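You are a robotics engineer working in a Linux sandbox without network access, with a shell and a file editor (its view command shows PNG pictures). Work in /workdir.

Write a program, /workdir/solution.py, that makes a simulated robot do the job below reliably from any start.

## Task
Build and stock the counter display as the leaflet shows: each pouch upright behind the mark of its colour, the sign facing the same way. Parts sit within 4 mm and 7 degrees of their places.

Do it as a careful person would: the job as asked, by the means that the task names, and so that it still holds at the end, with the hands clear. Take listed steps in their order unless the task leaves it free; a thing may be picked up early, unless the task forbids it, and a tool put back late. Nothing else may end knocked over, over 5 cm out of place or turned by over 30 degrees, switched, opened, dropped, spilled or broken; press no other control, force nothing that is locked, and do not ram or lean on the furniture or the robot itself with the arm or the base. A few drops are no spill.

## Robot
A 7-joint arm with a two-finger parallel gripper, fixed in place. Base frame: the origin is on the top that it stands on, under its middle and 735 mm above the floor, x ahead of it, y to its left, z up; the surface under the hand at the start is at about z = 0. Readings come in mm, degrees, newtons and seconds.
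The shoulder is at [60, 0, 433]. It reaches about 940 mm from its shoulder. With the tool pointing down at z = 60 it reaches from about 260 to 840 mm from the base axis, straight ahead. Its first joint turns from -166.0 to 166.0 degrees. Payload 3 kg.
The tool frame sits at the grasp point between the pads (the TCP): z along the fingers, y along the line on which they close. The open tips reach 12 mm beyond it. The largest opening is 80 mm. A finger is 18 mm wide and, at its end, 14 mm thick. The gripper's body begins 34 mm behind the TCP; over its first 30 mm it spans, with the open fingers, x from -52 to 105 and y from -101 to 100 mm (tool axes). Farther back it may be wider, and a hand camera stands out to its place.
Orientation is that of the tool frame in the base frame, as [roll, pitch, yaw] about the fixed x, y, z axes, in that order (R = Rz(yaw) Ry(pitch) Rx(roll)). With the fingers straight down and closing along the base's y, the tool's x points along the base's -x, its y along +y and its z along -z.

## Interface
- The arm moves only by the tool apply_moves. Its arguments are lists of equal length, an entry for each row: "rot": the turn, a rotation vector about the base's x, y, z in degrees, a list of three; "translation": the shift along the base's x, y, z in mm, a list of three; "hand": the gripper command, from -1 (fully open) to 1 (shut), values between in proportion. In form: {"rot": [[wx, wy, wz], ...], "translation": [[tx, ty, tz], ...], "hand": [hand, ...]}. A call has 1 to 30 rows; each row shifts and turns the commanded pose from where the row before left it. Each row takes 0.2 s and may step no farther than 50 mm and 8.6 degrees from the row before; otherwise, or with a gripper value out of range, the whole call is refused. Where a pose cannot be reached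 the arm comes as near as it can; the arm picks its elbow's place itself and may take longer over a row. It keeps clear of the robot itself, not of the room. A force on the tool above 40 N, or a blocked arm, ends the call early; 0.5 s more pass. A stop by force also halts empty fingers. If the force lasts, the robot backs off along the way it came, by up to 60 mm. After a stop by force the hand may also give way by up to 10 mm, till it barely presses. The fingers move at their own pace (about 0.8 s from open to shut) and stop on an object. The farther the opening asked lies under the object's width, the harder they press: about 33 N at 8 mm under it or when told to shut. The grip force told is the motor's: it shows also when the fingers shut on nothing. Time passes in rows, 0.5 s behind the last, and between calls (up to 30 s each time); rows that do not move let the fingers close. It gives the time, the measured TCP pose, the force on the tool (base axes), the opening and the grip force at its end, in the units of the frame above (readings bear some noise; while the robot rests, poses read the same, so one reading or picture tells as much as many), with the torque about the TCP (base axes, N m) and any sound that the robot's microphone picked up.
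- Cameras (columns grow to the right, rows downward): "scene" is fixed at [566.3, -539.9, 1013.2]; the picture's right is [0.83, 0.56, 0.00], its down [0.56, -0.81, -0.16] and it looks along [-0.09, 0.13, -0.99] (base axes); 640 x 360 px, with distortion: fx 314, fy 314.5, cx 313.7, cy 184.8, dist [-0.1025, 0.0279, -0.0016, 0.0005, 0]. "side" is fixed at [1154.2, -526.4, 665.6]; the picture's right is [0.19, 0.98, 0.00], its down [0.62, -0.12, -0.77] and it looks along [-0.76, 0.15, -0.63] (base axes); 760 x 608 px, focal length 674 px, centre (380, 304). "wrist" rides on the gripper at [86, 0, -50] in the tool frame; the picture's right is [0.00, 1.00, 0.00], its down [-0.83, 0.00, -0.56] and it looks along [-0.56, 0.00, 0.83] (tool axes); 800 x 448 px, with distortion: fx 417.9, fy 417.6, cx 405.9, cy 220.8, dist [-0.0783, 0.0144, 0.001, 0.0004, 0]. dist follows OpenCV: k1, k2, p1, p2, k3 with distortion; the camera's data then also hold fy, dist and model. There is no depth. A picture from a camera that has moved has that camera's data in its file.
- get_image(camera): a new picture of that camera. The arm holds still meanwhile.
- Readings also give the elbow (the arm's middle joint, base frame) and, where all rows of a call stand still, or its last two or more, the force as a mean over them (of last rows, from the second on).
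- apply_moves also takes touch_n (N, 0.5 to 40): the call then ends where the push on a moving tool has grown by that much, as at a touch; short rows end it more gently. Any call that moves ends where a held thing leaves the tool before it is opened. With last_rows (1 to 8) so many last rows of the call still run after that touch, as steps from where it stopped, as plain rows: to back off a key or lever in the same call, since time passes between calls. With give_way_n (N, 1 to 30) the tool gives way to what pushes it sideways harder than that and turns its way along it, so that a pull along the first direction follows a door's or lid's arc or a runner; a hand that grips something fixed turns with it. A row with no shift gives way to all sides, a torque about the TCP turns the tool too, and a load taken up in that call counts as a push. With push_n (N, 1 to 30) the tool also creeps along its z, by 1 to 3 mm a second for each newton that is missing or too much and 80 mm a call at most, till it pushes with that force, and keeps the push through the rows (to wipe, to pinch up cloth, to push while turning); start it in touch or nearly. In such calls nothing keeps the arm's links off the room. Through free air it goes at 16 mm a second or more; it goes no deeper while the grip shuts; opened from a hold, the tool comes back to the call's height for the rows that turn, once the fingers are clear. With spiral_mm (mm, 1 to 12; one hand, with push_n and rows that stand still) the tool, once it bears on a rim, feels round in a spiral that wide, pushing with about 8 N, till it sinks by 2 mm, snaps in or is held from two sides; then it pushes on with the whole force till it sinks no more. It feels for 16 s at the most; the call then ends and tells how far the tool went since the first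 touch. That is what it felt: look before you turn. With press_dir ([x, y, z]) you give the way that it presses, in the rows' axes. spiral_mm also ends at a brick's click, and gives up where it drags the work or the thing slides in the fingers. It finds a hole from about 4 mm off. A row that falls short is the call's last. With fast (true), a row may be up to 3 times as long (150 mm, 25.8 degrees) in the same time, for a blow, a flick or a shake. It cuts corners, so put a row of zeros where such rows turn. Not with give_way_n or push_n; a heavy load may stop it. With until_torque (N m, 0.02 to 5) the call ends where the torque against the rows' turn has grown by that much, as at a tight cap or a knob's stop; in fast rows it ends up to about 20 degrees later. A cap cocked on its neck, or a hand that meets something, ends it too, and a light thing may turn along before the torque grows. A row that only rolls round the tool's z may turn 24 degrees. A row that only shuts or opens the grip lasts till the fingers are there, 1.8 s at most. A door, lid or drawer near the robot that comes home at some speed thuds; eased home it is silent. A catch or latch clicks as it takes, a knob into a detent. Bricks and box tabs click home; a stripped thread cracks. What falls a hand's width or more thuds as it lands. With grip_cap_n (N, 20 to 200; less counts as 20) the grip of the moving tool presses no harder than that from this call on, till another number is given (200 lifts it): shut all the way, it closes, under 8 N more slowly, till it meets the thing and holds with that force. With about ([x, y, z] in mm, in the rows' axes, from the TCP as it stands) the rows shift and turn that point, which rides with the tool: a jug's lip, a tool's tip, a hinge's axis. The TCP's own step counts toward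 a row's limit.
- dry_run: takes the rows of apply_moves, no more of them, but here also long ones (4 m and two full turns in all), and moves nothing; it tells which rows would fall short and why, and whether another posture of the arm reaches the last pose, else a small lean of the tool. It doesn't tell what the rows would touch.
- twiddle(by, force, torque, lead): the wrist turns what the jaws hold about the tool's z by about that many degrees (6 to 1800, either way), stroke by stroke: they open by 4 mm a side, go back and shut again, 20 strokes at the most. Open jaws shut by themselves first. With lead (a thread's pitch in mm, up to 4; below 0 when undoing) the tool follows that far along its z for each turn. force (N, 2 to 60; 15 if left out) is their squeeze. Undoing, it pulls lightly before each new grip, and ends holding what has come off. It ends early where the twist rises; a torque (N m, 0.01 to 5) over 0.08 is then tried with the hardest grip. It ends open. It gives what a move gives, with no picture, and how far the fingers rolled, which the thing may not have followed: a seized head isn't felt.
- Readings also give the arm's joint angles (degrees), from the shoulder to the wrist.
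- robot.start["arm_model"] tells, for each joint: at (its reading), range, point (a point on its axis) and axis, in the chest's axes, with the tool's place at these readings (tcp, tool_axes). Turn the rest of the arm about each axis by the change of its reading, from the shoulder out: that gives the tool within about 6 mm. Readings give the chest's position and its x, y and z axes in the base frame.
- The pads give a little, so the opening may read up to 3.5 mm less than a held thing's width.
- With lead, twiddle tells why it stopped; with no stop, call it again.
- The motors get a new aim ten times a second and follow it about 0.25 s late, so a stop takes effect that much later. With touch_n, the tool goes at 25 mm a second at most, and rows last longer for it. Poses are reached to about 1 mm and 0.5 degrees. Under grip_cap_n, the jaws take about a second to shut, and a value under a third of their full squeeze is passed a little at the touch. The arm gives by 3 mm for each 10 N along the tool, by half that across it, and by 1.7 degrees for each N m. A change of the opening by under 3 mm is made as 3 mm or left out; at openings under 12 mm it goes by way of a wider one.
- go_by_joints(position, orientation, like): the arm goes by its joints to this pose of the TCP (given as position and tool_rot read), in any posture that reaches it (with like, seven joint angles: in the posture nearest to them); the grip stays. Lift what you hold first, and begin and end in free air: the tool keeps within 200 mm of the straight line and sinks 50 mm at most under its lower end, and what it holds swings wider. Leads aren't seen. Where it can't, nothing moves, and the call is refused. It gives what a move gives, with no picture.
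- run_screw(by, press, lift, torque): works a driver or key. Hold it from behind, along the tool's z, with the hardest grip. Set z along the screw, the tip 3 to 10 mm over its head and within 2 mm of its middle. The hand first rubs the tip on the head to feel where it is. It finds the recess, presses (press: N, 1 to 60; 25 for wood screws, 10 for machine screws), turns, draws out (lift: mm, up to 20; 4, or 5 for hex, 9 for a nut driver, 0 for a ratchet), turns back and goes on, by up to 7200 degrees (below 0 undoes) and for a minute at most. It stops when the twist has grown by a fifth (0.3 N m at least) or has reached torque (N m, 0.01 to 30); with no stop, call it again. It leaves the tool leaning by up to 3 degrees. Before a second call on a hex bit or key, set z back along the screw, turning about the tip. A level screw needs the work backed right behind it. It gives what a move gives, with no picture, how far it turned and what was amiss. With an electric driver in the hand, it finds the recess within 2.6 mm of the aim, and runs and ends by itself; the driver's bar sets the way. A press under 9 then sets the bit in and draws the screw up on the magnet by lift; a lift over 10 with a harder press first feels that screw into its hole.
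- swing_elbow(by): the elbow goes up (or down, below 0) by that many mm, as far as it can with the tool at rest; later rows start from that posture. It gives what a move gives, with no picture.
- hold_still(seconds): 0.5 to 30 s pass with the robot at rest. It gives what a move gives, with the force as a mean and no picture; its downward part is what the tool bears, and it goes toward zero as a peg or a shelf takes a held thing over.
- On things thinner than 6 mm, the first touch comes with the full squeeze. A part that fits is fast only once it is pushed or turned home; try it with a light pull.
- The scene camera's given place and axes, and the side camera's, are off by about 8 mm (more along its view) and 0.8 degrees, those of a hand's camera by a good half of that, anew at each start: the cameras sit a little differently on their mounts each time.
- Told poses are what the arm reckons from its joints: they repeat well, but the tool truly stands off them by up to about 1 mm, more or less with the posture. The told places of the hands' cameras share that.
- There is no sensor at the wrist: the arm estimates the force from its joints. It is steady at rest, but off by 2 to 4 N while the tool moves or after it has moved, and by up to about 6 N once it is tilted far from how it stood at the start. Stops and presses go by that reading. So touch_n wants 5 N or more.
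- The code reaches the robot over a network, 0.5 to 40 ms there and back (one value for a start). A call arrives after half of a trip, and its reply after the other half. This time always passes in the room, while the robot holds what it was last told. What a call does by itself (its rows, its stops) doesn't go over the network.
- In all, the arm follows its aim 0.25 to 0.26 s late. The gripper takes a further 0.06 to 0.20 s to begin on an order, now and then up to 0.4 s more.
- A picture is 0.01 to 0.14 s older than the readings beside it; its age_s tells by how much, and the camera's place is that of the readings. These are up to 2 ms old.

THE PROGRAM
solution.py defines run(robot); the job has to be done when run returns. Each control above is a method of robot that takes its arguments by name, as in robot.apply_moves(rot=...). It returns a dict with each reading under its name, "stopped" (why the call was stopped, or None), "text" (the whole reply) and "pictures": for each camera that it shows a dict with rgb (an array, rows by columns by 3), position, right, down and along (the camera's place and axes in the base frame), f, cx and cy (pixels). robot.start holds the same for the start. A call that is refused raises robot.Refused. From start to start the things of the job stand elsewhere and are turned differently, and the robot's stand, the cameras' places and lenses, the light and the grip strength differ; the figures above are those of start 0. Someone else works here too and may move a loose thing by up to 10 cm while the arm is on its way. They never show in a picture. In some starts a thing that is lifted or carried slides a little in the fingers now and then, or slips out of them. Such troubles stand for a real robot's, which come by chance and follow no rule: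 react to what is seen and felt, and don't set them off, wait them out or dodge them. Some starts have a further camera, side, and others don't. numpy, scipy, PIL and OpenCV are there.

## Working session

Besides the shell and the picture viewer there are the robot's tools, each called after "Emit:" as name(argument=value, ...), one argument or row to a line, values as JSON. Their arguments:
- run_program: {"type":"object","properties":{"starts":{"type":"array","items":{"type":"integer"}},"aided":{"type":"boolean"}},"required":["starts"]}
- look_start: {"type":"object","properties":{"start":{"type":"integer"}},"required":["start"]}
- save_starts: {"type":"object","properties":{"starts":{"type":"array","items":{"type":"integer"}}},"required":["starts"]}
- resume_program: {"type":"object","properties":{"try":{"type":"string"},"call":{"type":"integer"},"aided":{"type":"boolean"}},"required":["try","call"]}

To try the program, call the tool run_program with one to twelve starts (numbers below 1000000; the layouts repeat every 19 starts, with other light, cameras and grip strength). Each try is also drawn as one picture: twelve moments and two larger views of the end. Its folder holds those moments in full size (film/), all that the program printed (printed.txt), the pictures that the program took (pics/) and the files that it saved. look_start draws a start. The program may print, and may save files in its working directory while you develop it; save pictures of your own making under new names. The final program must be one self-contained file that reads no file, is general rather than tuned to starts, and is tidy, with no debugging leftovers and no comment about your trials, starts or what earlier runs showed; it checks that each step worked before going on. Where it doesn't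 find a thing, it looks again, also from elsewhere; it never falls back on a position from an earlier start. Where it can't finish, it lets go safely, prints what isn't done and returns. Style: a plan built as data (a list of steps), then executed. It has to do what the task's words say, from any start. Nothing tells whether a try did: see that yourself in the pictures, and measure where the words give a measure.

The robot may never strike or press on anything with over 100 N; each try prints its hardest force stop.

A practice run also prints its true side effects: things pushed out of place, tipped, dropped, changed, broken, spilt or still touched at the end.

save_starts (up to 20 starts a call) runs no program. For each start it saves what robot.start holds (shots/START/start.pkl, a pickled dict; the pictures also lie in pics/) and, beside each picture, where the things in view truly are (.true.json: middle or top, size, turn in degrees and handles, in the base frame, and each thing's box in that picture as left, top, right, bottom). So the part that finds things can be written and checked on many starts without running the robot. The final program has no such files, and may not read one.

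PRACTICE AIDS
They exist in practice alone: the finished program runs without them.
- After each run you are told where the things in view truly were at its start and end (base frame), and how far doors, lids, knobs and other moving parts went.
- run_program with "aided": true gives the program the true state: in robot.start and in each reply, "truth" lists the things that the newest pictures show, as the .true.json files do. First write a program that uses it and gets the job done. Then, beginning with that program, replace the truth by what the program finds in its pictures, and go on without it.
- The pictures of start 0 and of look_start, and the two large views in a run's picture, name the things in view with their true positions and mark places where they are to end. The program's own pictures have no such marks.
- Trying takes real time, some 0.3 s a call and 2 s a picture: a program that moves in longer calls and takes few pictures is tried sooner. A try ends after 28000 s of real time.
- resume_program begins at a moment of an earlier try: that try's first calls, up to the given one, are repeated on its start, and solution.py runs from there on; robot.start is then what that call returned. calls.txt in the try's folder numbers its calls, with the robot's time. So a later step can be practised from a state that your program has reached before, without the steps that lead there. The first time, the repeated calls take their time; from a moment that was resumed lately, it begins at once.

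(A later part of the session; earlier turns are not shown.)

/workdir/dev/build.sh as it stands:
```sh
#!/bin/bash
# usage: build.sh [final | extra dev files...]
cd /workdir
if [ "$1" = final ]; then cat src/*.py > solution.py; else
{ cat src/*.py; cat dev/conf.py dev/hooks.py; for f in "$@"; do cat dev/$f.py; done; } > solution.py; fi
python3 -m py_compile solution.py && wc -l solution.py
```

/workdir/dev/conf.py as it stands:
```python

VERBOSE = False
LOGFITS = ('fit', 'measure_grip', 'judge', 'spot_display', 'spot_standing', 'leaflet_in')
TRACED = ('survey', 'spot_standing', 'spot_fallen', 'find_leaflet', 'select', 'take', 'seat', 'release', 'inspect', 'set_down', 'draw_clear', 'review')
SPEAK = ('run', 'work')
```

```bash
cd /workdir; cat src/60_job.py
```

```text
# ---------------------------------------------------------------- getting about and looking

ALL_ROUND = np.arange(0, 360, 30)
ASKANCE = np.array([60, -60, 90, -90, 120, -120, 30, -30])


def heading_of(tool):
    return yaw_of(tool @ spin(z=90)) - 90


class Workplace:
    """What is known to stand about and to be in the hand, and the moves and looks that rest on that."""

    def __init__(self, robot):
        self.arm = Arm(robot)
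        self.planner = Planner(self.arm.kinematics)
        self.things = []        # the base, the leaflet and all known parts but the held one
        self.base = None
        self.held = None
        self.grasp = None       # how the held part was taken, or where it last slid to
        self.grip = None        # the tool in the frame of the held part, as last seen
        self.grip_seen = False  # whether the last picture showed that

    def others(self, thing):
        return [other for other in self.things if other is not thing]

    def built(self):
        return [thing for thing in self.things if thing.step]

    def loose(self):
        return [thing for thing in self.things if thing.kind in PARTS and not thing.step]

    def hand(self):
        return Hand(self.grasp.width if self.held else self.arm.asked_opening, self.held, self.grip)

    def move(self, *goals, **options):
        stopped = self.arm.glide(*goals, **options)
        if stopped:
            raise Trouble(f'a move was stopped: {stopped}')

    def rise(self):
        path = self.planner.climb(self.arm.aim, self.arm.joints, self.hand(), cloud_of(self.things), CRUISE)
        self.move(*[tool for tool, _ in path[1:]])

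    def travel(self, goal):
        """To a pose in free air: straight if that is easy, else up, over by the joints, and down."""
        arm, hand, cloud = self.arm, self.hand(), cloud_of(self.things)
        if self.planner.straight(arm.aim, goal, arm.joints, hand, cloud):
            return self.move(goal)
        joints, strain = arm.kinematics.solve([goal])
        if np.isinf(strain[0]):
            raise Trouble('a pose is out of reach')
        low = self.held and any(thing.kind is LEAFLET for thing in self.things)
        up, down = self.planner.arch((arm.aim, arm.joints), (goal, joints[0]), hand, cloud, CARRY if low else CRUISE)
        self.move(*[tool for tool, _ in up[1:]])
        stopped = arm.swing(*down[0])
        if stopped:
            raise Trouble(f'a swing was stopped: {stopped}')
        self.move(*[tool for tool, _ in down[1:]])

    def look(self):
        view = self.arm.look()
        if self.held:
            self.measure_grip(view)
            view.carried = [replace(self.held, pose=view.tool @ inv(self.grip))]
        return view

    def look_at(self, target, distance, headings=ALL_ROUND, count=1, over=0):
        camera = self.arm.told_mount @ spin(x=7, y=22 if self.held else 0)
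        tools = self.planner.vantages(target, distance, headings, camera, self.hand(), cloud_of(self.things),
                                      count, over)
        bearing = self.arm.kinematics.bearing(target)
        views = []
        for tool in sorted(tools, key=lambda tool: wrap(bearing - heading_of(tool) + 45)):
            self.travel(tool)
            views.append(self.look())
        return views

    def fit(self, thing, views, doubt=STILL):
        """Fits a thing that is not in the hand; the doubt's x runs along it."""
        place = thing.pose if thing.step or thing.astray else levelled(thing.pose, thing.kind.floor)
        return fit_edges(views, thing.shape, place, doubt, self.others(thing), thing.kind.axes)

    def holds(self):
        return 0.4 * self.grasp.width < self.arm.opening < self.grasp.width + (3 if self.grasp.width < 7 else 7)

    def measure_grip(self, view):
        """Where the held part sits between the pads."""
        kind, taken = self.held.kind, self.grasp.grip
        if not self.holds():
            raise Trouble(f'the {kind.name} has left the hand')
        place = view.tool @ inv(taken)
        fit = firm = fit_edges([view], kind.shape, place, FIRM, self.things, taken)
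        for doubt in (SLID, SWUNG, TWISTED)[:2 + (self.grasp.seat is None)] if firm.support < 1.1 * kind.sure else ():
            loose = fit_edges([view], kind.shape, place, doubt, self.things, taken)
            if loose.support > fit.support + 0.15 and loose.count > 0.6 * firm.count:
                fit = loose
        self.grip_seen = fit.good(0.42, 15)
        if self.grip_seen:
            self.grip = inv(fit.pose) @ view.tool
            if fit is not firm:
                self.grasp = replace(self.grasp, grip=self.grip)

    def measure_display(self, views):
        """Corrects the display's pose; where little of the base shows, the parts in it must show where they were."""
        fit = self.fit(self.base, views)
        if fit.good(0.65):
            return self.move_display(fit.pose)
        fits = [fit] + [self.fit(part, views) for part in self.built() if part.kind is not POUCH]
        if sum(fit.count * (0.55 - fit.support) for fit in fits) > 8:
            raise Trouble('the display is not where it was')

    def move_display(self, place):
        change = place @ inv(self.base.pose)
        for thing in [self.base] + self.built():
            thing.pose = change @ thing.pose


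class Scout(Workplace):
    """Finds the base, the leaflet and the loose parts."""

    def __init__(self, robot):
        super().__init__(robot)
        self.calibrated = False
        self.views = []         # the pictures of the last survey
        self.former = []        # parts as they were last known, before they were to be found anew

    def scan(self, target, distance, headings=ALL_ROUND, count=1, over=CRUISE - 15):
        views = self.look_at(target, distance, headings, count, min(over, 200) if self.held else over)
        self.views += views
        return views

    def overview_hints(self, kinds):
        view = self.arm.overview()
        gaze = apply(view.eye, (0, 0, -view.eye[2, 3] / view.eye[2, 2]))
        found = [guess for kind in kinds for guess in guesses([view], kind, gaze, 510, 5)[:6]]
        return [(score, thing.middle) for score, thing in found] + [(0.1, place) for place in ring(gaze, 200)]

    def find_display(self):
        visited = []
        for _ in range(5):
            headings = ALL_ROUND
            if self.base and not visited:
                lead = self.base.middle
                headings = yaw_of(self.base.pose) + 90 + np.array([0, 25, -25, 50, -50, 75, -75])
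            else:
                lead = next_lead(self.overview_hints([BASE]), visited)
            visited.append(lead)
            views = self.scan(lead, 440, np.roll(headings, 4 * len(visited) - 4))
            if views and self.spot_display(views, lead) and self.pin_display():
                return
        raise Trouble('the base is not to be found')

    def spot_display(self, views, centre):
        kind = replace(BASE, colourings=(self.base.colours,)) if self.calibrated else BASE
        candidates = [guess for _, guess in guesses(views, kind, centre, 240, 4)[:4]] + [self.base] * self.calibrated
        fits = []
        for guess in candidates:
            parts = [replace(part, pose=guess.pose @ inv(self.base.pose) @ part.pose) for part in self.built()]
            fits.append((fit_edges(views, BASE.shape, guess.pose, ROUGH, parts), guess))
        fit, guess = max(fits, key=lambda fit: fit[0].support, default=(Fit(None), None))
        if not fit.good(0.52 if self.calibrated else 0.6, 60):
            return False
        if self.base is None:
            self.base = guess
            self.things.append(guess)
        self.base.colours = guess.colours
        self.move_display(fit.pose)
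        return True

    def pin_display(self):
        """Measures the base closely.  The first time, it also shows how the hand camera sits on its mount."""
        arm = self.arm
        if self.calibrated:
            fit = self.fit(self.base, self.scan(self.base.middle, 350, count=2, over=190), (3, 3, 0.6, 0.3, 0.3, 1))
            if fit.good(0.52):
                self.move_display(fit.pose)
            return fit.good(0.52)
        views = self.scan(self.base.middle, 310, count=6, over=190)
        mount, place, quality = calibrate(views, BASE.shape, self.base.pose, arm.mount)
        if len(views) > 2 and quality > 0.8:
            arm.mount, self.base.pose, self.calibrated = mount, place, True
            for view in self.views:
                view.eye = view.told @ mount
            arm.counter_tint = counter_tint(views, self.base)
            for view in self.views:
                view.counter_tint = arm.counter_tint
        return self.calibrated

    def colours_for(self, step):
        return step.kind.colourings[0] if step.mark is None else (self.base.colours[step.mark],) * 3

    def missing(self):
        """How many parts of each kind and colouring are not known."""
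        return (Counter((step.kind, self.colours_for(step)) for step in PLAN)
                - Counter((thing.kind, thing.colours) for thing in self.things))

    def find_parts(self):
        visited = []
        while self.missing() and len(visited) < 9:
            kinds = [kind for kind in PARTS if any(kind is wanted for wanted, _ in self.missing())]
            hints = [(0.7 if thing.astray else 1.0, thing.middle) for thing in self.former if thing.kind in kinds]
            if len(visited) > 3 or not hints:
                hunches = self.overview_hints(kind for kind in kinds if kind is not SIDE)
                hunches += [(0.35, thing.middle) for thing in self.loose()]
                hunches += [(0.2, place) for place in ring(self.base.middle, 280)]
                hints += [hunch for hunch in hunches if 140 < math.dist(hunch[1], self.base.middle) < 480]
                hints += [(0.3, self.base.middle)] * (len(visited) > 3)
            lead = next_lead(hints, visited)
            views = self.scan(lead, 420, ALL_ROUND + 15 * len(visited), count=3)
            visited.append(lead)
            if views and not self.spot_standing(views, kinds, lead) and (self.former or len(visited) > 3):
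                self.spot_fallen(views, kinds, lead)

    def admit(self, part, views):
        """Takes note of a part that has been found.  A sign must also show which way it faces."""
        if part.kind is SIGN:
            part.pose = facing(views, part, self.things)
        if part.pose is not None and self.missing()[part.kind, part.colours]:
            self.things.append(part)

    def spot_standing(self, views, kinds, centre):
        found = []
        for kind in kinds:
            count = sum(count for (wanted, _), count in self.missing().items() if wanted is kind)
            found += identify(views, kind, centre, self.things + found, count)
        for part in found:
            others = self.things + [other for other in found if other is not part]
            fit = fit_edges(views, part.shape, levelled(part.pose, part.kind.floor), STILL, others, part.kind.axes)
            part.pose = fit.pose
            if part.kind.proved(fit, -0.06) and fit.count > 50:
                self.admit(part, views)
        return any(part in self.things for part in found)

    def spot_fallen(self, views, kinds, centre):
        for kind, colours in sorted(self.missing().elements(), key=lambda wanted: kinds.index(wanted[0])):
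            fit = find_astray(views, kind, colours[0], centre, self.things)
            if fit:
                standing = tilt_of(fit.pose) < 4 and abs(fit.pose[2, 3] - kind.floor) < 2.5
                self.admit(Thing(kind, fit.pose, colours, astray=not standing), views)

    def find_leaflet(self):
        former = [thing for thing in self.things if thing.kind is LEAFLET]
        rest = [thing for thing in self.things if thing not in former]
        leaflet = leaflet_in(self.views, self.base.middle, rest)
        self.things = rest + ([leaflet] if leaflet else former)

    def forget(self, parts):
        self.former += parts
        self.things = [thing for thing in self.things if thing not in parts]

    def survey(self):
        """Finds all anew; with a part in the hand, only the display."""
        self.rise()
        if self.held:
            return self.find_display()
        self.views = []
        self.find_display()
        self.forget(self.loose())
        self.find_parts()
        self.find_leaflet()
        self.former = self.former if self.missing() else []

    def ground(self):
        """Points on the counter, and how far each is from anything that was not seen to be bare counter."""
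        grid = plane_grid(self.base.middle, 520, 10)
        values, seen = coloured(self.views, 'counter', grid, self.things)
        bare = ((values > 0.2).sum(0) > 0.6 * seen.sum(0)) & (seen.sum(0) > 1)
        for part in self.loose():
            skin = apply(part.pose, part.shape.skin)
            if skin[:, 2].min() < 3 and part.astray:
                bare |= cKDTree(skin[:, :2]).query(grid[..., :2])[0] < 10
        labels = cv2.connectedComponents(cv2.medianBlur(bare.astype(np.uint8), 3), connectivity=4)[1]
        counter = np.isin(labels, labels[np.linalg.norm(grid - self.base.middle, axis=2) < 150]) & (labels > 0)
        return grid.reshape(-1, 3), 10 * cv2.distanceTransform(counter.astype(np.uint8), cv2.DIST_L2, 3).ravel()


# ---------------------------------------------------------------- the job

class Job(Scout):
    def __init__(self, robot):
        super().__init__(robot)
        self.tried = defaultdict(list)  # for each step, the grips with which it has been begun
        self.troubled = None            # the part that was in the hand at the last setback
        self.reviewed = False           # whether the whole display has been checked since it last changed

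    def select(self, parts, step):
        """One of the parts and the grasp for it, or None.  The back row gets the pouches that are harder to take."""
        options = [(part, self.planner.choose(part, step, self.base.pose, self.others(part), self.tried[step]))
                   for part in parts]
        sense = -1 if step.kind is POUCH and not self.tried[step] else 1
        return min((option for option in options if option[1]), key=lambda option: sense * option[1].cost, default=None)

    def fetch(self, step):
        """Takes a part for a step, a stray first, or draws a stray to where it can be taken."""
        parts = [part for part in self.built() if part.step is step] or [
            part for part in self.loose() if part.kind is step.kind and part.colours == self.colours_for(step)]
        for astray in (True, False):
            group = [part for part in parts if part.astray == astray]
            choice = self.select(group, step)
            if choice:
                return self.take(*choice, step)
            for part in group * astray:
                stroke = self.planner.drag(part, step, self.base.pose, self.others(part), self.ground())
                if stroke:
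                    return self.draw_clear(part, *stroke)
        raise Trouble(f'no {step.kind.name} can be taken' if parts else f'no {step.kind.name} is to be found')

    def draw_clear(self, part, start, end):
        arm, way = self.arm, (end - start)[:3, 3]
        arm.grip(0)
        self.travel(shift(z=40) @ start)
        if arm.glide(shift(z=-8) @ start, pace=3, touch_n=TOUCH) and (arm.tool - start)[2, 3] < 8:
            arm.glide(shift(z=-1.5) @ arm.aim)
            arm.glide(shift(*way) @ arm.aim, pace=5, touch_n=2 * TOUCH)
            part.pose = shift(*way) @ part.pose
        self.move(shift(z=40) @ arm.aim, pace=10)
        self.survey()

    def locate(self, part, views, doubt):
        fit = self.fit(part, views, doubt)
        if not (fit.good(part.kind.sure - 0.12, 10) if doubt is ACROSS else part.kind.proved(fit, 0.08)):
            raise Trouble(f'the {part.kind.name} is not where it was')
        part.pose = fit.pose

    def take(self, part, grasp, step):
        arm = self.arm
        if abs(arm.asked_opening - grasp.ajar) > 1:
            arm.grip(grasp.ajar)
        if not part.step:
            headings = ALL_ROUND if part.astray else heading_of(grasp.pick(part.pose)) + ASKANCE
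            views = self.look_at(part.middle, 150 + part.shape.radius, headings, count=2 + part.astray)
            self.locate(part, views, ADRIFT if part.astray else STILL)
        self.travel(grasp.pick(part.pose, grasp.depth + 18))
        if grasp.seat is not None:
            self.locate(part, [self.look()], ACROSS)
        self.tried[step].append(grasp.grip)
        goal = grasp.pick(part.pose)
        self.move(grasp.pick(part.pose, grasp.depth + 4))
        if grasp.seat is None:
            arm.trim(grasp.pick(part.pose, grasp.depth + 4))
        stopped = arm.glide(goal, pace=4, touch_n=TOUCH)
        short = difference(arm.tool, goal)[2] if stopped else 0.0
        if short > grasp.spare + 1:
            self.move(grasp.pick(part.pose, grasp.depth + 18), pace=10)
            raise Trouble(f'the fingers met something at the {part.kind.name}')
        if not stopped and grasp.seat is not None:
            arm.trim(goal)
        arm.grip(0)
        self.things.remove(part)
        self.held, self.grasp = part, replace(grasp, grip=grasp.grip @ shift(z=-short))
        self.grip, part.step, part.seated = self.grasp.grip, None, None
        if not self.holds():
            raise Trouble(f'the fingers did not get the {part.kind.name}')
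        self.move(shift(z=22) @ arm.aim, pace=5)
        self.look()

    def release(self, opening, retreat):
        part, self.held = self.held, None
        self.things.append(part)
        self.arm.grip(opening)
        self.move(retreat, pace=10)

    def set_down(self, step):
        """Stands the held part on bare counter, where it can be taken anew."""
        arm, part = self.arm, self.held
        place = self.planner.park(part, self.grip, self.grasp.ajar, step, self.base.pose, self.things, self.ground())
        if place is None:
            raise Trouble(f'there is no room to set the {part.kind.name} down')
        self.travel(shift(z=35) @ place @ self.grip)
        self.look()
        self.move(shift(z=10) @ place @ self.grip, pace=8)
        arm.trim(shift(z=10) @ place @ self.grip)
        for _ in range(3):
            height = (arm.tool - place @ self.grip)[2, 3]
            if arm.glide(shift(z=-height - 16) @ arm.aim, pace=1.5, touch_n=TOUCH) and (arm.tool - place @ self.grip)[2, 3] < 3.5:
                break
        else:
            raise Trouble(f'the {part.kind.name} finds no footing')
        part.pose, part.astray = arm.tool @ inv(self.grip), True
        if tilt_of(part.pose) < 12:
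            part.pose = levelled(part.pose, 0)
        self.release(self.grasp.ajar, arm.aim @ shift(z=-50))

    def tool_for(self, place):
        """The tool's pose with the held part at a pose in the base's frame."""
        return self.base.pose @ place @ self.grip

    def sight(self):
        """Measures the held part and the display in one picture.  Returns the part's pose in the base's frame."""
        view = self.look()
        if not self.grip_seen and self.held.kind is not POUCH:
            raise Trouble(f'the {self.held.kind.name} is not in the hand as it was')
        self.measure_display([view])
        return inv(self.base.pose) @ view.tool @ inv(self.grip)

    def feel(self, *places, touch=TOUCH):
        """Moves the held part slowly through poses in the base's frame.  False if it meets something."""
        lag = self.arm.aim @ inv(self.arm.tool)
        return not self.arm.glide(*[lag @ self.tool_for(place) for place in places], pace=2, touch_n=touch)

    def hover(self, place, lead, within):
        self.move(self.tool_for(place), pace=6)
        self.arm.trim(self.tool_for(place), apply(inv(self.grip), lead), within)

    def slot_in(self, seat, entry, hop):
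        """A side has next to no play, so its back corner goes in first and is drawn to the slot's end."""
        corner = (0, 53, 0)

        def tilted(y, z, tilt, x=0.0):
            return shift(x, y, entry + z) @ seat @ shift(*corner) @ spin(x=-tilt) @ inv(shift(*corner))

        for offset in (hop[0], hop[0] / 2):
            self.hover(tilted(-2.5, 2, 4, offset), corner, 0.25)
            if self.feel(tilted(-2.5, -4.5, 4, offset)):
                self.feel(tilted(1, -4.5, 4), tilted(1.3, -4.5, 1), tilted(0.8, -7, 0), tilted(0.3, -entry - 2, 0),
                          touch=TOUCH + 2)
                return

    def tip_in(self, seat, entry, hop):
        """The step block's ends don't show while it is held, so one goes in well short and makes room for the other."""
        end = math.copysign(1, hop[0])
        corner = (90.3 * end, 0, 0)

        def tilted(x, z, tilt):
            return shift(x * end, 0, entry + z) @ seat @ shift(*corner) @ spin(y=tilt * end) @ inv(shift(*corner))

        self.hover(tilted(-6, 3, 4), corner, 0.5)
        self.feel(tilted(-6, -7, 4), tilted(2.5, -7, 4), tilted(2.5, -7, 0), tilted(0, -10, 0))

    def set_in(self, step, seat, height, hop):
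        x, y = hop[0] + step.berth * (height > 0.9 * step.entry), hop[1]
        self.hover(shift(x, y, height) @ seat, (0, 0, 0), 0.5)
        end = shift(*np.clip(hop, -1, 1), 0.3 if step.kind is POUCH else -1.5) @ seat
        self.feel(*[shift(x, y, height - 13) @ seat] * int(height > 17), end)

    def seat(self, step):
        """Puts the held part into its seat and lets it go."""
        part = self.held
        options = self.planner.seatable([replace(self.grasp, grip=self.grip)], step, self.base.pose,
                                        cloud_of(self.things), least=0.3)
        if not options:
            raise Trouble(f'the {part.kind.name} cannot be seated as it is held')
        grasp = min(options, key=lambda option: option.cost)
        aside = shift(y=-85) if step.kind is STEP else shift(x=step.berth)
        self.travel(self.tool_for(aside @ shift(z=CARRY - step.seat[2]) @ grasp.seat))
        self.sight()
        self.move(self.tool_for(aside @ shift(z=step.entry + 9) @ grasp.seat), pace=20)
        self.sight()
        height = step.entry + 4
        for hop in step.kind.hops:
            if gap(self.grip, grasp.grip)[1] > 9:
                raise Trouble(f'the {part.kind.name} has turned in the hand')
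            if step.kind is SIDE:
                self.slot_in(grasp.seat, step.entry, hop)
            elif step.kind is STEP and height > step.entry:
                self.tip_in(grasp.seat, step.entry, hop)
            else:
                self.set_in(step, grasp.seat, height, hop)
            place = self.sight()
            short = np.abs(apply(place, part.shape.corners) - apply(grasp.seat, part.shape.corners))[:, 2].max()
            if short < step.kind.slack:
                part.pose, part.step, part.astray, self.reviewed = self.base.pose @ place, step, False, False
                return self.release(step.kind.ajar, shift(z=step.kind.depth + 12) @ self.arm.aim)
            height = step.entry + 3 if step.kind is SIDE else short + 6
            self.move(shift(z=max(0, grasp.seat[2, 3] + height - place[2, 3])) @ self.arm.aim, pace=6)
        raise Trouble(f'the {step.name} will not go in')

    def judge(self, part, views, doubt, tolerance):
        """Measures a part in the display."""
        turn = 180 * round(yaw_of(inv(self.base.pose) @ part.pose) / 180)
        goal = self.base.pose @ shift(*part.step.seat) @ spin(z=turn)
        fit = fit_edges(views, part.shape, goal, doubt, self.others(part))
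        part.seated = None
        if fit.count > 15 and part.kind.proved(fit, 0.1):
            middle = shift(*part.shape.middle)
            x, y, z, *turn = difference(goal @ middle, fit.pose @ middle)
            part.pose = fit.pose
            part.seated = bool(math.hypot(x, y) < tolerance and abs(z) < 3 and np.linalg.norm(turn) < 5.5)

    def inspect(self, part, tolerance):
        """Checks that a part sits as it should, with a second, fuller look if it seems not to."""
        headings, views = heading_of(self.arm.aim) + ASKANCE, []
        for doubt in (SEATED, 2.5 * np.array(SEATED)):
            views += self.look_at(part.middle, 270, ALL_ROUND if views else headings, count=2 + bool(views))
            self.measure_display(views)
            self.judge(part, views, doubt, tolerance)
            if part.seated:
                return
        if part.seated is None:
            self.forget([part])
        raise Trouble(f'the {part.step.name} does not sit as it should')

    def review(self):
        """Checks all that shows in the display; what is in doubt counts as not done."""
        views = self.look_at(apply(self.base.pose, (0, 0, 80)), 330, count=3)
        self.measure_display(views)
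        for part in self.built():
            if part.kind not in (SIDE, STEP):
                self.judge(part, views, SEATED, 3.3)
                part.seated = part.seated or None
        self.reviewed = True

    def placed(self, step):
        return next((part for part in self.built() if part.step is step), None)

    def perform(self, step):
        """Takes a step one stage on: a stray is stood up, any other part is seated and checked."""
        if not self.held and (not self.placed(step) or self.placed(step).seated is False):
            self.fetch(step)
        if self.held:
            (self.set_down if self.grasp.seat is None else self.seat)(step)
        if self.placed(step):
            self.inspect(self.placed(step), 2.6 if len(self.tried[step]) < 2 else 3.3)

    def check_hand(self):
        """Opens a hand that has lost its part, and notes where that was."""
        if self.held and not self.holds():
            part, self.held, self.reviewed = self.held, None, False
            part.pose, part.astray = shift(*self.arm.tool[:2, 3]) @ inv(shift(*part.shape.middle)), True
            self.former.append(part)
            self.arm.grip(13)

    def recover(self, step):
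        """Looks all over anew.  A part that gives trouble twice in one hold is set down."""
        self.check_hand()
        twice, self.troubled = self.held and self.held is self.troubled, self.held
        self.survey()
        if twice:
            self.set_down(step)
        elif not self.held and not self.reviewed and any(part.kind not in (SIDE, STEP) for part in self.built()):
            self.review()

    def undone(self):
        return [step for step in PLAN if not any(part.step is step and part.seated for part in self.things)]

    def work(self):
        stages, unsure = Counter(), True
        while self.undone() or not self.reviewed:
            step = (self.undone() or PLAN[-1:])[0]
            stages[step] += 1
            if stages[step] > 14:
                return
            try:
                if unsure:
                    self.recover(step)
                elif self.undone():
                    self.perform(step)
                else:
                    self.review()
                unsure = False
            except (Trouble, self.arm.robot.Refused) as trouble:
                print(f'Setback: {trouble}')
                self.arm.aim, unsure = self.arm.tool, True

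    def withdraw(self):
        """Leaves the hand empty and clear of all."""
        self.check_hand()
        if self.held:
            self.set_down(self.undone()[0])
        self.rise()

    def run(self):
        self.work()
        try:
            self.withdraw()
        except (Trouble, self.arm.robot.Refused) as trouble:
            print(f'Setback: {trouble}')
        print('Not done: ' + ', '.join(step.name for step in self.undone()) if self.undone() else 'The display is done.')


def run(robot):
    Job(robot).run()
```

```bash
cd /workdir; cat dev/hooks.py; dev/build.sh; cat dev/final.py
```

```text
# ================================================================ development hooks
import pickle, time, sys, traceback
np.set_printoptions(precision=2, suppress=True, linewidth=170)
SHOTS, TRUTH, CTX = [], {}, {}
import builtins
_LOG = []


def print(*a, **k):
    _LOG.append(' '.join(str(x) for x in a))
    if sys._getframe(1).f_code.co_name in SPEAK:
        builtins.print(*a)


_KINDS = {'display base': BASE, 'display side': SIDE, 'blue step block': STEP, 'pink rail': RAIL, 'yellow sign board': SIGN, 'chilli pouch': POUCH, 'lime pouch': POUCH, 'cheese pouch': POUCH}
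_COL = {'chilli pouch': ('red',) * 3, 'lime pouch': ('green',) * 3, 'cheese pouch': ('yellow',) * 3}


class Spy:
    def __init__(self, robot):
        self._r, self.start, self.Refused, self.n = robot, robot.start, robot.Refused, 0

    def __getattr__(self, name):
        def call(**k):
            self.n += 1
            r = getattr(self._r, name)(**k)
            if name == 'get_image':
                CTX['pic'] = r['pictures'][k['camera']]
                CTX['truth'] = r.get('truth')
            elif name != 'hold_still' and (r.get('stopped') or 'ound' in r['text'] or 'short' in r['text'] or VERBOSE):
                print(f"  [{self.n}] {name} t={r['time']} p={r['position']} F={r['wrist_force']} o={r['opening']} j={np.round(r['joint angles']).astype(int).tolist()} stop={str(r['stopped'])[:60]}",
                      [l for l in r['text'].split('\n') if 'ound' in l or 'short' in l])
            return r
        return call


def _events(job, view, truth):
    known = TRUTH.setdefault('known', [])
    held = None
    if job.held is not None and view.tool is not None:
        want = apply(view.tool @ inv(job.grip), job.held.shape.middle)
        cands = [t for t in truth if _KINDS.get(t['name']) is job.held.kind]
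        held = min(cands, key=lambda t: np.linalg.norm(want - t['centre']), default=None)
        if held is None:
            print('    EVENT held thing not in view', view.number)
        else:
            off = (view.tool @ inv(job.grip))[:3, :3].T @ (held['centre'] - want)
            line = f"held {held['name']} v{view.number} off {off} tilt {held['tilt']} o={view.opening}"
            (event if np.linalg.norm(off) > 4 else print)('    ' + line)
    for t in truth:
        if t is held or 'yaw' not in t or 'tilt' not in t:
            continue
        same = [k for k in known if k['name'] == t['name']]
        if not any(np.linalg.norm(np.subtract(k['centre'], t['centre'])) < 2.5 and abs(wrap(k['yaw'] - t['yaw'])) < 2.5 and abs(k['tilt'] - t['tilt']) < 3 for k in same):
            placed = [x for x in job.things if x.step and _KINDS.get(t['name']) is x.kind and np.linalg.norm(x.middle - t['centre']) < 3.5 and t['tilt'] < 4]
            if TRUTH.get('begun') and not placed:
                near = min(same, key=lambda k: np.linalg.norm(np.subtract(k['centre'], t['centre'])), default=None)
                if near:
                    event(f"    moved v{view.number} call {job.arm.robot.n} {t['name']} {t['centre']} yaw {t['yaw']} tilt {t['tilt']} from {near['centre']} yaw {near['yaw']}")
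            known.append(t)
    TRUTH['begun'] = True


def event(*a):
    TRUTH['events'] = TRUTH.get('events', 0) + 1
    _LOG.append('EVENT ' + ' '.join(map(str, a)))
    if TRUTH['events'] <= 2:
        builtins.print(*a)


def _keep(view, cam):
    job = CTX['job']
    pic = dict(CTX['pic']); pic['rgb'] = cv2.imencode('.jpg', np.ascontiguousarray(pic['rgb'][..., ::-1]), [cv2.IMWRITE_JPEG_QUALITY, 97, cv2.IMWRITE_JPEG_SAMPLING_FACTOR, cv2.IMWRITE_JPEG_SAMPLING_FACTOR_444])[1]
    stack = [f.name for f in traceback.extract_stack() if f.name not in ('look', '_look', '_keep', 'wrapped', '_overview', '<listcomp>')][-3:]
    SHOTS.append(dict(pic=pic, cam=cam, call=job.arm.robot.n, tool=view.tool, opening=view.opening, mount=job.arm.mount, stack=stack, truth=CTX['truth'],
                      things=[(t.kind.name, t.pose, t.colours, t.step and t.step.name) for t in job.things],
                      held=job.held and (job.held.kind.name, job.grip, job.held.colours)))
    view.number = len(SHOTS) - 1
    _events(job, view, CTX['truth'] or [])
    return view


_look0, _over0, _fit0 = Arm.look, Arm.overview, fit_edges
Arm.look = lambda self: _keep(_look0(self), 'wrist')
Arm.overview = lambda self: _keep(_over0(self), 'scene')


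def fit_edges(views, shape, place, doubt, others=(), pivot=None):
    f = _fit0(views, shape, place, doubt, others, pivot)
    who = sys._getframe(1).f_code.co_name.replace('<genexpr>', 'measure_grip')
    if who in LOGFITS:
        piv = shift(*shape.middle) if pivot is None else pivot
        name = [k.name for k in _KINDS.values() if k.shape is shape]
        print(f"    fit {who} {name[:1]} v{[getattr(v, 'number', -1) for v in views]} d={difference(place @ piv, f.pose @ piv)} s={f.support:.2f} n={f.count:.0f} ends={f.ends:.2f}")
    return f


_lead0, _cal0 = next_lead, calibrate


def next_lead(hints, visited):
    r = _lead0(hints, visited)
    print('    lead', r, 'of', [(round(float(w), 2), *np.round(p[:2]).astype(int).tolist()) for w, p in sorted(hints, key=lambda h: -h[0])[:5]])
    return r


def calibrate(*a):
    r = _cal0(*a)
    print('    mount', difference(np.eye(4), r[0]), 'quality %.2f' % r[2], 'views', len(a[0]), 'base', difference(np.eye(4), r[1]))
    return r


def _traced(name):
    f = getattr(Job, name)

    def wrapped(self, *a, **k):
        t = time.process_time()
        print(f"[{self.arm.robot.n}] t={self.arm.reading['time']} {name}", *[x.name for x in a if isinstance(x, Step)])
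        r = f(self, *a, **k)
        if name in ('spot_standing', 'spot_fallen', 'survey'):
            print('    missing', {k.name + ' ' + c[0]: n for (k, c), n in self.missing().items()}, 'cpu %.1f' % (time.process_time() - t),
                  [(x.kind.name, x.middle.round().tolist(), round(tilt_of(x.pose))) for x in self.things if x.astray])
        if name == 'find_leaflet':
            print('    leaflet', [(x.pose[:2, 3].round().tolist(), round(yaw_of(x.pose))) for x in self.things if x.kind is LEAFLET], 'cpu %.1f' % (time.process_time() - t))
        if name == 'set_down':
            x = self.things[-1]; print('    set down at', x.middle, 'tilt %.1f' % tilt_of(x.pose), 'cpu %.1f' % (time.process_time() - t))
        if name == 'select' and r:
            g = r[1]; print('    grasp', g.grip[:3, 3], 'z', g.grip[:3, 2], 'x', g.grip[:3, 0], 'lean', g.lean, 'cost %.1f' % g.cost, 'at', r[0].pose[:3, 3], 'seat', g.seat is not None and g.seat[:3, 3], 'width', g.width, 'cpu %.1f' % (time.process_time() - t))
        return r
    setattr(Job, name, wrapped)


for _n in TRACED:
    _traced(_n)


def run(robot):
    t = time.process_time()
    job = CTX['job'] = Job(Spy(robot))
    try:
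        job.run()
    except Exception:
        print(traceback.format_exc()[-250:])
    if job.base:
        print('   base', np.round(job.base.pose[:2, 3], 1), '%.1f' % yaw_of(job.base.pose), 'marks', job.base.colours)
    print('END calls', job.arm.robot.n, 'pics', len(SHOTS), 'time', job.arm.reading['time'], 'cpu %.0f' % (time.process_time() - t))
    open('log.txt', 'w').write('\n'.join(_LOG) + '\n')
    pickle.dump(SHOTS, open('shots.pkl', 'wb'))
2129 solution.py
"""true errors of the placed parts against the true base, from the last truth seen (aided runs)"""
import sys; sys.path.insert(0,'/workdir/dev')
from shots import *
for run in sys.argv[1:]:
    S=shots(run); last=S[-3:]
    T={(t['name'],tuple(t['centre'])):t for s in last for t in (s['truth'] or []) if t['name'] in KINDS}.values()
    b=[t for t in T if t['name']=='display base']
    if not b: print(run,'no base'); continue
    b=b[0]; est=[p for n,p,c,st in S[-1]['things'] if n=='base'][0]
    yaw=yaw_of(est)
    B=shift(*b['centre'][:2])@spin(z=yaw); out=[]
    for st in PLAN:
        want=apply(shift(*st.seat),st.kind.shape.middle)
        c=[(np.linalg.norm(apply(inv(B),t['centre'])-want),i,t) for i,t in enumerate(T) if KINDS[t['name']] is st.kind]
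        if not c: out.append('-'); continue
        d,_,t=min(c); e=apply(inv(B),t['centre'])-want
        out.append('-' if d>20 else f"{e[0]:.1f},{e[1]:.1f},{e[2]:.0f}/{max(t['tilt'],abs((t['yaw']-yaw+90)%180-90)):.0f}")
    print(run,'est-true',(est[:2,3]-b['centre'][:2]).round(1),round(wrap(yaw-b['yaw']),1),'\n  ',' '.join(out[:6]),'\n  ',' '.join(out[6:]))
```

Emit:
run_program(
  starts=[7,8,17,18],
  aided=true,
)

```text
start 7: the program ran to its end; ended at 2347 s after 1318 calls; force stops 0; side effects: none; picture: runs/020_start7/film.png
truly, at the start (base frame, mm): display base middle [432.0, -337.0, 12.0], turned -110.0 degrees; display side middle [69.0, -267.0, 90.0], turned 7.0 degrees; display side middle [158.0, -255.0, 90.0], turned 7.0 degrees; blue step block middle [716.0, -491.0, 37.0], turned 1.0 degrees; pink rail middle [146.0, -472.0, 24.0], turned 7.0 degrees; pink rail middle [141.0, -432.0, 24.0], turned 7.0 degrees; pink rail middle [136.0, -393.0, 24.0], turned 7.0 degrees; yellow sign board middle [131.0, -353.0, 40.0], turned 7.0 degrees; chilli pouch middle [635.0, -430.0, 52.0], turned 1.0 degrees; lime pouch middle [715.0, -428.0, 52.0], turned 1.0 degrees; cheese pouch middle [795.0, -427.0, 52.0], turned 1.0 degrees; cheese pouch middle [633.0, -350.0, 52.0], turned 1.0 degrees; chilli pouch middle [713.0, -348.0, 52.0], turned 1.0 degrees; lime pouch middle [793.0, -347.0, 52.0], turned 1.0 degrees; counter display leaflet middle [444.0, -53.0, 133.0], turned 2.0 degrees; pouch tray middle [714.0, -383.0, 13.0], turned 1.0 degrees
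truly, at the end (base frame, mm): display base middle [433.0, -337.0, 12.0], turned -110.0 degrees; display side middle [401.0, -427.0, 94.0], turned -110.0 degrees; display side middle [465.0, -248.0, 94.0], turned -110.0 degrees; blue step block middle [440.0, -341.0, 47.0], turned -110.0 degrees; pink rail middle [395.0, -323.0, 48.0], turned 70.0 degrees; pink rail middle [456.0, -345.0, 123.0], turned 70.0 degrees; pink rail middle [426.0, -334.0, 88.0], turned 70.0 degrees; yellow sign board middle [-86.0, -198.0, 110.0], turned 50.0 degrees; chilli pouch middle [388.0, -387.0, 70.0], turned 70.0 degrees; lime pouch middle [430.0, -273.0, 70.0], turned 69.0 degrees; cheese pouch middle [441.0, -341.0, 110.0], turned 71.0 degrees; cheese pouch middle [410.0, -331.0, 70.0], turned -110.0 degrees; chilli pouch middle [421.0, -398.0, 110.0], turned 70.0 degrees; lime pouch middle [461.0, -283.0, 110.0], turned 70.0 degrees; yellow t-shirt middle [-286.0, -301.0, 35.0], its own corners (two of the hem, then the upper outer ends) [[-226.0, -277.0, 1.0], [-277.0, -324.0, 1.0], [-392.0, -290.0, 1.0], [-311.0, -262.0, 1.0]], the middle of its top edge [-302.0, -280.0, 77.0], 17% lying open
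    held pink rail v68 off [ 3.47 -2.    0.12] tilt 0 o=5.0
    moved v69 call 344 pink rail [456.0, -345.0, 123.0] yaw 70.0 tilt 0 from [426.0, -334.0, 88.0] yaw 70.0
Setback: the back right pouch does not sit as it should
Setback: the front left pouch does not sit as it should
Setback: the front left pouch does not sit as it should
Setback: the front right pouch does not sit as it should
Setback: a move was stopped: stopped in row 4: the held thing left the tool; the commanded pose is now the measured one
Setback: the front right pouch does not sit as it should
Setback: the sign is not where it was
Setback: a move was stopped: the arm fell short
Setback: a move was stopped: the arm fell short
Setback: a move was stopped: the arm fell short
Setback: a move was stopped: the arm fell short
Not done: sign
   base [ 431.1 -338.7] -110.3 marks ('green', 'yellow', 'red')
END calls 1318 pics 277 time 2347.4 cpu 432

start 8: the program ran to its end; ended at 1187 s after 736 calls; force stops 0; side effects: none; picture: runs/020_start8/film.png
truly, at the start (base frame, mm): display base middle [435.0, -295.0, 12.0], turned 0.0 degrees; display side middle [111.0, -221.0, 90.0], turned -1.0 degrees; display side middle [201.0, -222.0, 90.0], turned -1.0 degrees; blue step block middle [703.0, -400.0, 37.0], turned -2.0 degrees; pink rail middle [158.0, -434.0, 24.0], turned -1.0 degrees; pink rail middle [158.0, -394.0, 24.0], turned -1.0 degrees; pink rail middle [159.0, -354.0, 24.0], turned -1.0 degrees; yellow sign board middle [159.0, -314.0, 40.0], turned -1.0 degrees; chilli pouch middle [625.0, -334.0, 52.0], turned -2.0 degrees; lime pouch middle [705.0, -337.0, 52.0], turned -2.0 degrees; cheese pouch middle [785.0, -339.0, 52.0], turned -2.0 degrees;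 cheese pouch middle [628.0, -254.0, 52.0], turned -2.0 degrees; chilli pouch middle [708.0, -257.0, 52.0], turned -2.0 degrees; lime pouch middle [800.0, -259.0, 52.0], turned -1.0 degrees; counter display leaflet middle [454.0, 12.0, 133.0], turned 13.0 degrees; pouch tray middle [706.0, -292.0, 13.0], turned -2.0 degrees
truly, at the end (base frame, mm): display base middle [435.0, -294.0, 12.0], turned 0.0 degrees; display side middle [530.0, -295.0, 94.0], turned 0.0 degrees; display side middle [340.0, -294.0, 94.0], turned 0.0 degrees; blue step block middle [435.0, -287.0, 47.0], turned 0.0 degrees; pink rail middle [436.0, -334.0, 48.0], turned 180.0 degrees; pink rail middle [435.0, -302.0, 88.0], turned 0.0 degrees; pink rail middle [434.0, -271.0, 123.0], turned 0.0 degrees; yellow sign board middle [435.0, -255.0, 176.0], turned 0.0 degrees; chilli pouch middle [496.0, -286.0, 110.0], turned -1.0 degrees; lime pouch middle [377.0, -317.0, 70.0], turned 0.0 degrees; cheese pouch middle [436.0, -318.0, 70.0], turned -1.0 degrees; cheese pouch middle [436.0, -286.0, 110.0], turned 180.0 degrees; chilli pouch middle [497.0, -318.0, 70.0], turned 0.0 degrees; lime pouch middle [380.0, -286.0, 110.0], turned 0.0 degrees; counter display leaflet middle [454.0, 12.0, 133.0], turned 13.0 degrees; pouch tray middle [706.0, -292.0, 13.0], turned -2.0 degrees
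    moved v87 call 435 lime pouch [380.0, -286.0, 110.0] yaw 0.0 tilt 0 from [705.0, -337.0, 52.0] yaw -2.0
Setback: the back left pouch does not sit as it should
    moved v120 call 581 cheese pouch [436.0, -318.0, 70.0] yaw -1.0 tilt 0 from [436.0, -286.0, 110.0] yaw 180.0
The display is done.
   base [ 435.7 -295.3] -0.4 marks ('green', 'yellow', 'red')
END calls 736 pics 152 time 1187.1 cpu 154

start 17: the program ran to its end; ended at 1408 s after 854 calls; force stops 0; side effects: none; picture: runs/020_start17/film.png
truly, at the start (base frame, mm): display base middle [362.0, -393.0, 12.0], turned 95.0 degrees; display side middle [259.0, -723.0, 90.0], turned 92.0 degrees; display side middle [257.0, -633.0, 90.0], turned 92.0 degrees; blue step block middle [450.0, -80.0, 37.0], turned 73.0 degrees; pink rail middle [471.0, -667.0, 24.0], turned 92.0 degrees; pink rail middle [431.0, -668.0, 24.0], turned 92.0 degrees; pink rail middle [391.0, -669.0, 24.0], turned 92.0 degrees; yellow sign board middle [351.0, -670.0, 40.0], turned 92.0 degrees; chilli pouch middle [367.0, -139.0, 52.0], turned 73.0 degrees; lime pouch middle [390.0, -62.0, 52.0], turned 73.0 degrees; cheese pouch middle [413.0, 14.0, 52.0], turned 73.0 degrees; cheese pouch middle [290.0, -115.0, 52.0], turned 73.0 degrees; chilli pouch middle [313.0, -39.0, 52.0], turned 73.0 degrees; lime pouch middle [337.0, 38.0, 52.0], turned 73.0 degrees; pouch tray middle [347.0, -49.0, 13.0], turned 73.0 degrees
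truly, at the end (base frame, mm): display base middle [361.0, -393.0, 12.0], turned 95.0 degrees; display side middle [371.0, -488.0, 94.0], turned 95.0 degrees; display side middle [353.0, -299.0, 94.0], turned 95.0 degrees; blue step block middle [354.0, -393.0, 47.0], turned 95.0 degrees; pink rail middle [402.0, -390.0, 48.0], turned -85.0 degrees; pink rail middle [370.0, -393.0, 88.0], turned 95.0 degrees; pink rail middle [338.0, -395.0, 123.0], turned -85.0 degrees; yellow sign board middle [323.0, -397.0, 176.0], turned 95.0 degrees; chilli pouch middle [380.0, -330.0, 70.0], turned 95.0 degrees; lime pouch middle [392.0, -447.0, 70.0], turned 95.0 degrees; cheese pouch middle [387.0, -391.0, 70.0], turned 95.0 degrees; cheese pouch middle [354.0, -394.0, 110.0], turned 96.0 degrees; chilli pouch middle [348.0, -337.0, 110.0], turned -84.0 degrees; lime pouch middle [358.0, -450.0, 110.0], turned 95.0 degrees; counter display leaflet middle [55.0, -367.0, 133.0], turned 88.0 degrees; pouch tray middle [347.0, -49.0, 13.0], turned 73.0 degrees
    held display side v38 off [  0.02   6.83 -16.06] tilt 2 o=5.6
Setback: a move was stopped: stopped in row 4: the held thing left the tool; the commanded pose is now the measured one
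    moved v39 call 163 display side [224.0, -641.0, 93.0] yaw 92.0 tilt 6 from [257.0, -633.0, 90.0] yaw 92.0
Setback: the back left pouch does not sit as it should
The display is done.
   base [ 360.3 -393.6] 95.2 marks ('green', 'yellow', 'red')
END calls 854 pics 180 time 1408.3 cpu 211

start 18: the program ran to its end; ended at 1549 s after 1011 calls; force stops 0; side effects: none; picture: runs/020_start18/film.png
truly, at the start (base frame, mm): display base middle [379.0, -338.0, 12.0], turned 74.0 degrees; display side middle [45.0, -264.0, 90.0], turned 4.0 degrees; display side middle [134.0, -258.0, 90.0], turned 4.0 degrees; blue step block middle [717.0, -494.0, 37.0], turned 6.0 degrees; pink rail middle [110.0, -473.0, 24.0], turned 4.0 degrees; pink rail middle [107.0, -433.0, 24.0], turned 4.0 degrees; pink rail middle [104.0, -393.0, 24.0], turned 4.0 degrees; yellow sign board middle [101.0, -353.0, 40.0], turned 4.0 degrees; chilli pouch middle [631.0, -439.0, 52.0], turned 6.0 degrees; lime pouch middle [711.0, -431.0, 52.0], turned 6.0 degrees; cheese pouch middle [790.0, -423.0, 52.0], turned 6.0 degrees; cheese pouch middle [623.0, -359.0, 52.0], turned 6.0 degrees; chilli pouch middle [703.0, -351.0, 52.0], turned 6.0 degrees; lime pouch middle [783.0, -344.0, 52.0], turned 6.0 degrees; counter display leaflet middle [510.0, -56.0, 133.0], turned -4.0 degrees; display parts tray middle [101.0, -348.0, 13.0], turned 4.0 degrees
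truly, at the end (base frame, mm): display base middle [376.0, -337.0, 12.0], turned 75.0 degrees; display side middle [401.0, -246.0, 94.0], turned 75.0 degrees; display side middle [351.0, -429.0, 94.0], turned 75.0 degrees; blue step block middle [368.0, -336.0, 47.0], turned 75.0 degrees; pink rail middle [415.0, -348.0, 48.0], turned 75.0 degrees; pink rail middle [384.0, -339.0, 88.0], turned -105.0 degrees; pink rail middle [353.0, -332.0, 123.0], turned 75.0 degrees; yellow sign board middle [338.0, -327.0, 176.0], turned 75.0 degrees; chilli pouch middle [383.0, -279.0, 110.0], turned -106.0 degrees; lime pouch middle [383.0, -397.0, 70.0], turned -106.0 degrees; cheese pouch middle [367.0, -335.0, 110.0], turned 74.0 degrees; cheese pouch middle [399.0, -344.0, 70.0], turned 74.0 degrees; chilli pouch middle [416.0, -284.0, 70.0], turned 74.0 degrees; lime pouch middle [354.0, -389.0, 110.0], turned -106.0 degrees; counter display leaflet middle [510.0, -56.0, 133.0], turned -4.0 degrees; pouch tray middle [706.0, -386.0, 13.0], turned 6.0 degrees
    moved v47 call 276 display base [376.0, -337.0, 12.0] yaw 75.0 tilt 0 from [379.0, -338.0, 12.0] yaw 74.0
    moved v110 call 654 lime pouch [354.0, -389.0, 110.0] yaw -106.0 tilt 0 from [711.0, -431.0, 52.0] yaw 6.0
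Setback: the back left pouch does not sit as it should
Setback: the front left pouch does not sit as it should
The display is done.
   base [ 376.9 -337.4] 74.0 marks ('green', 'yellow', 'red')
END calls 1011 pics 190 time 1548.8 cpu 213
```

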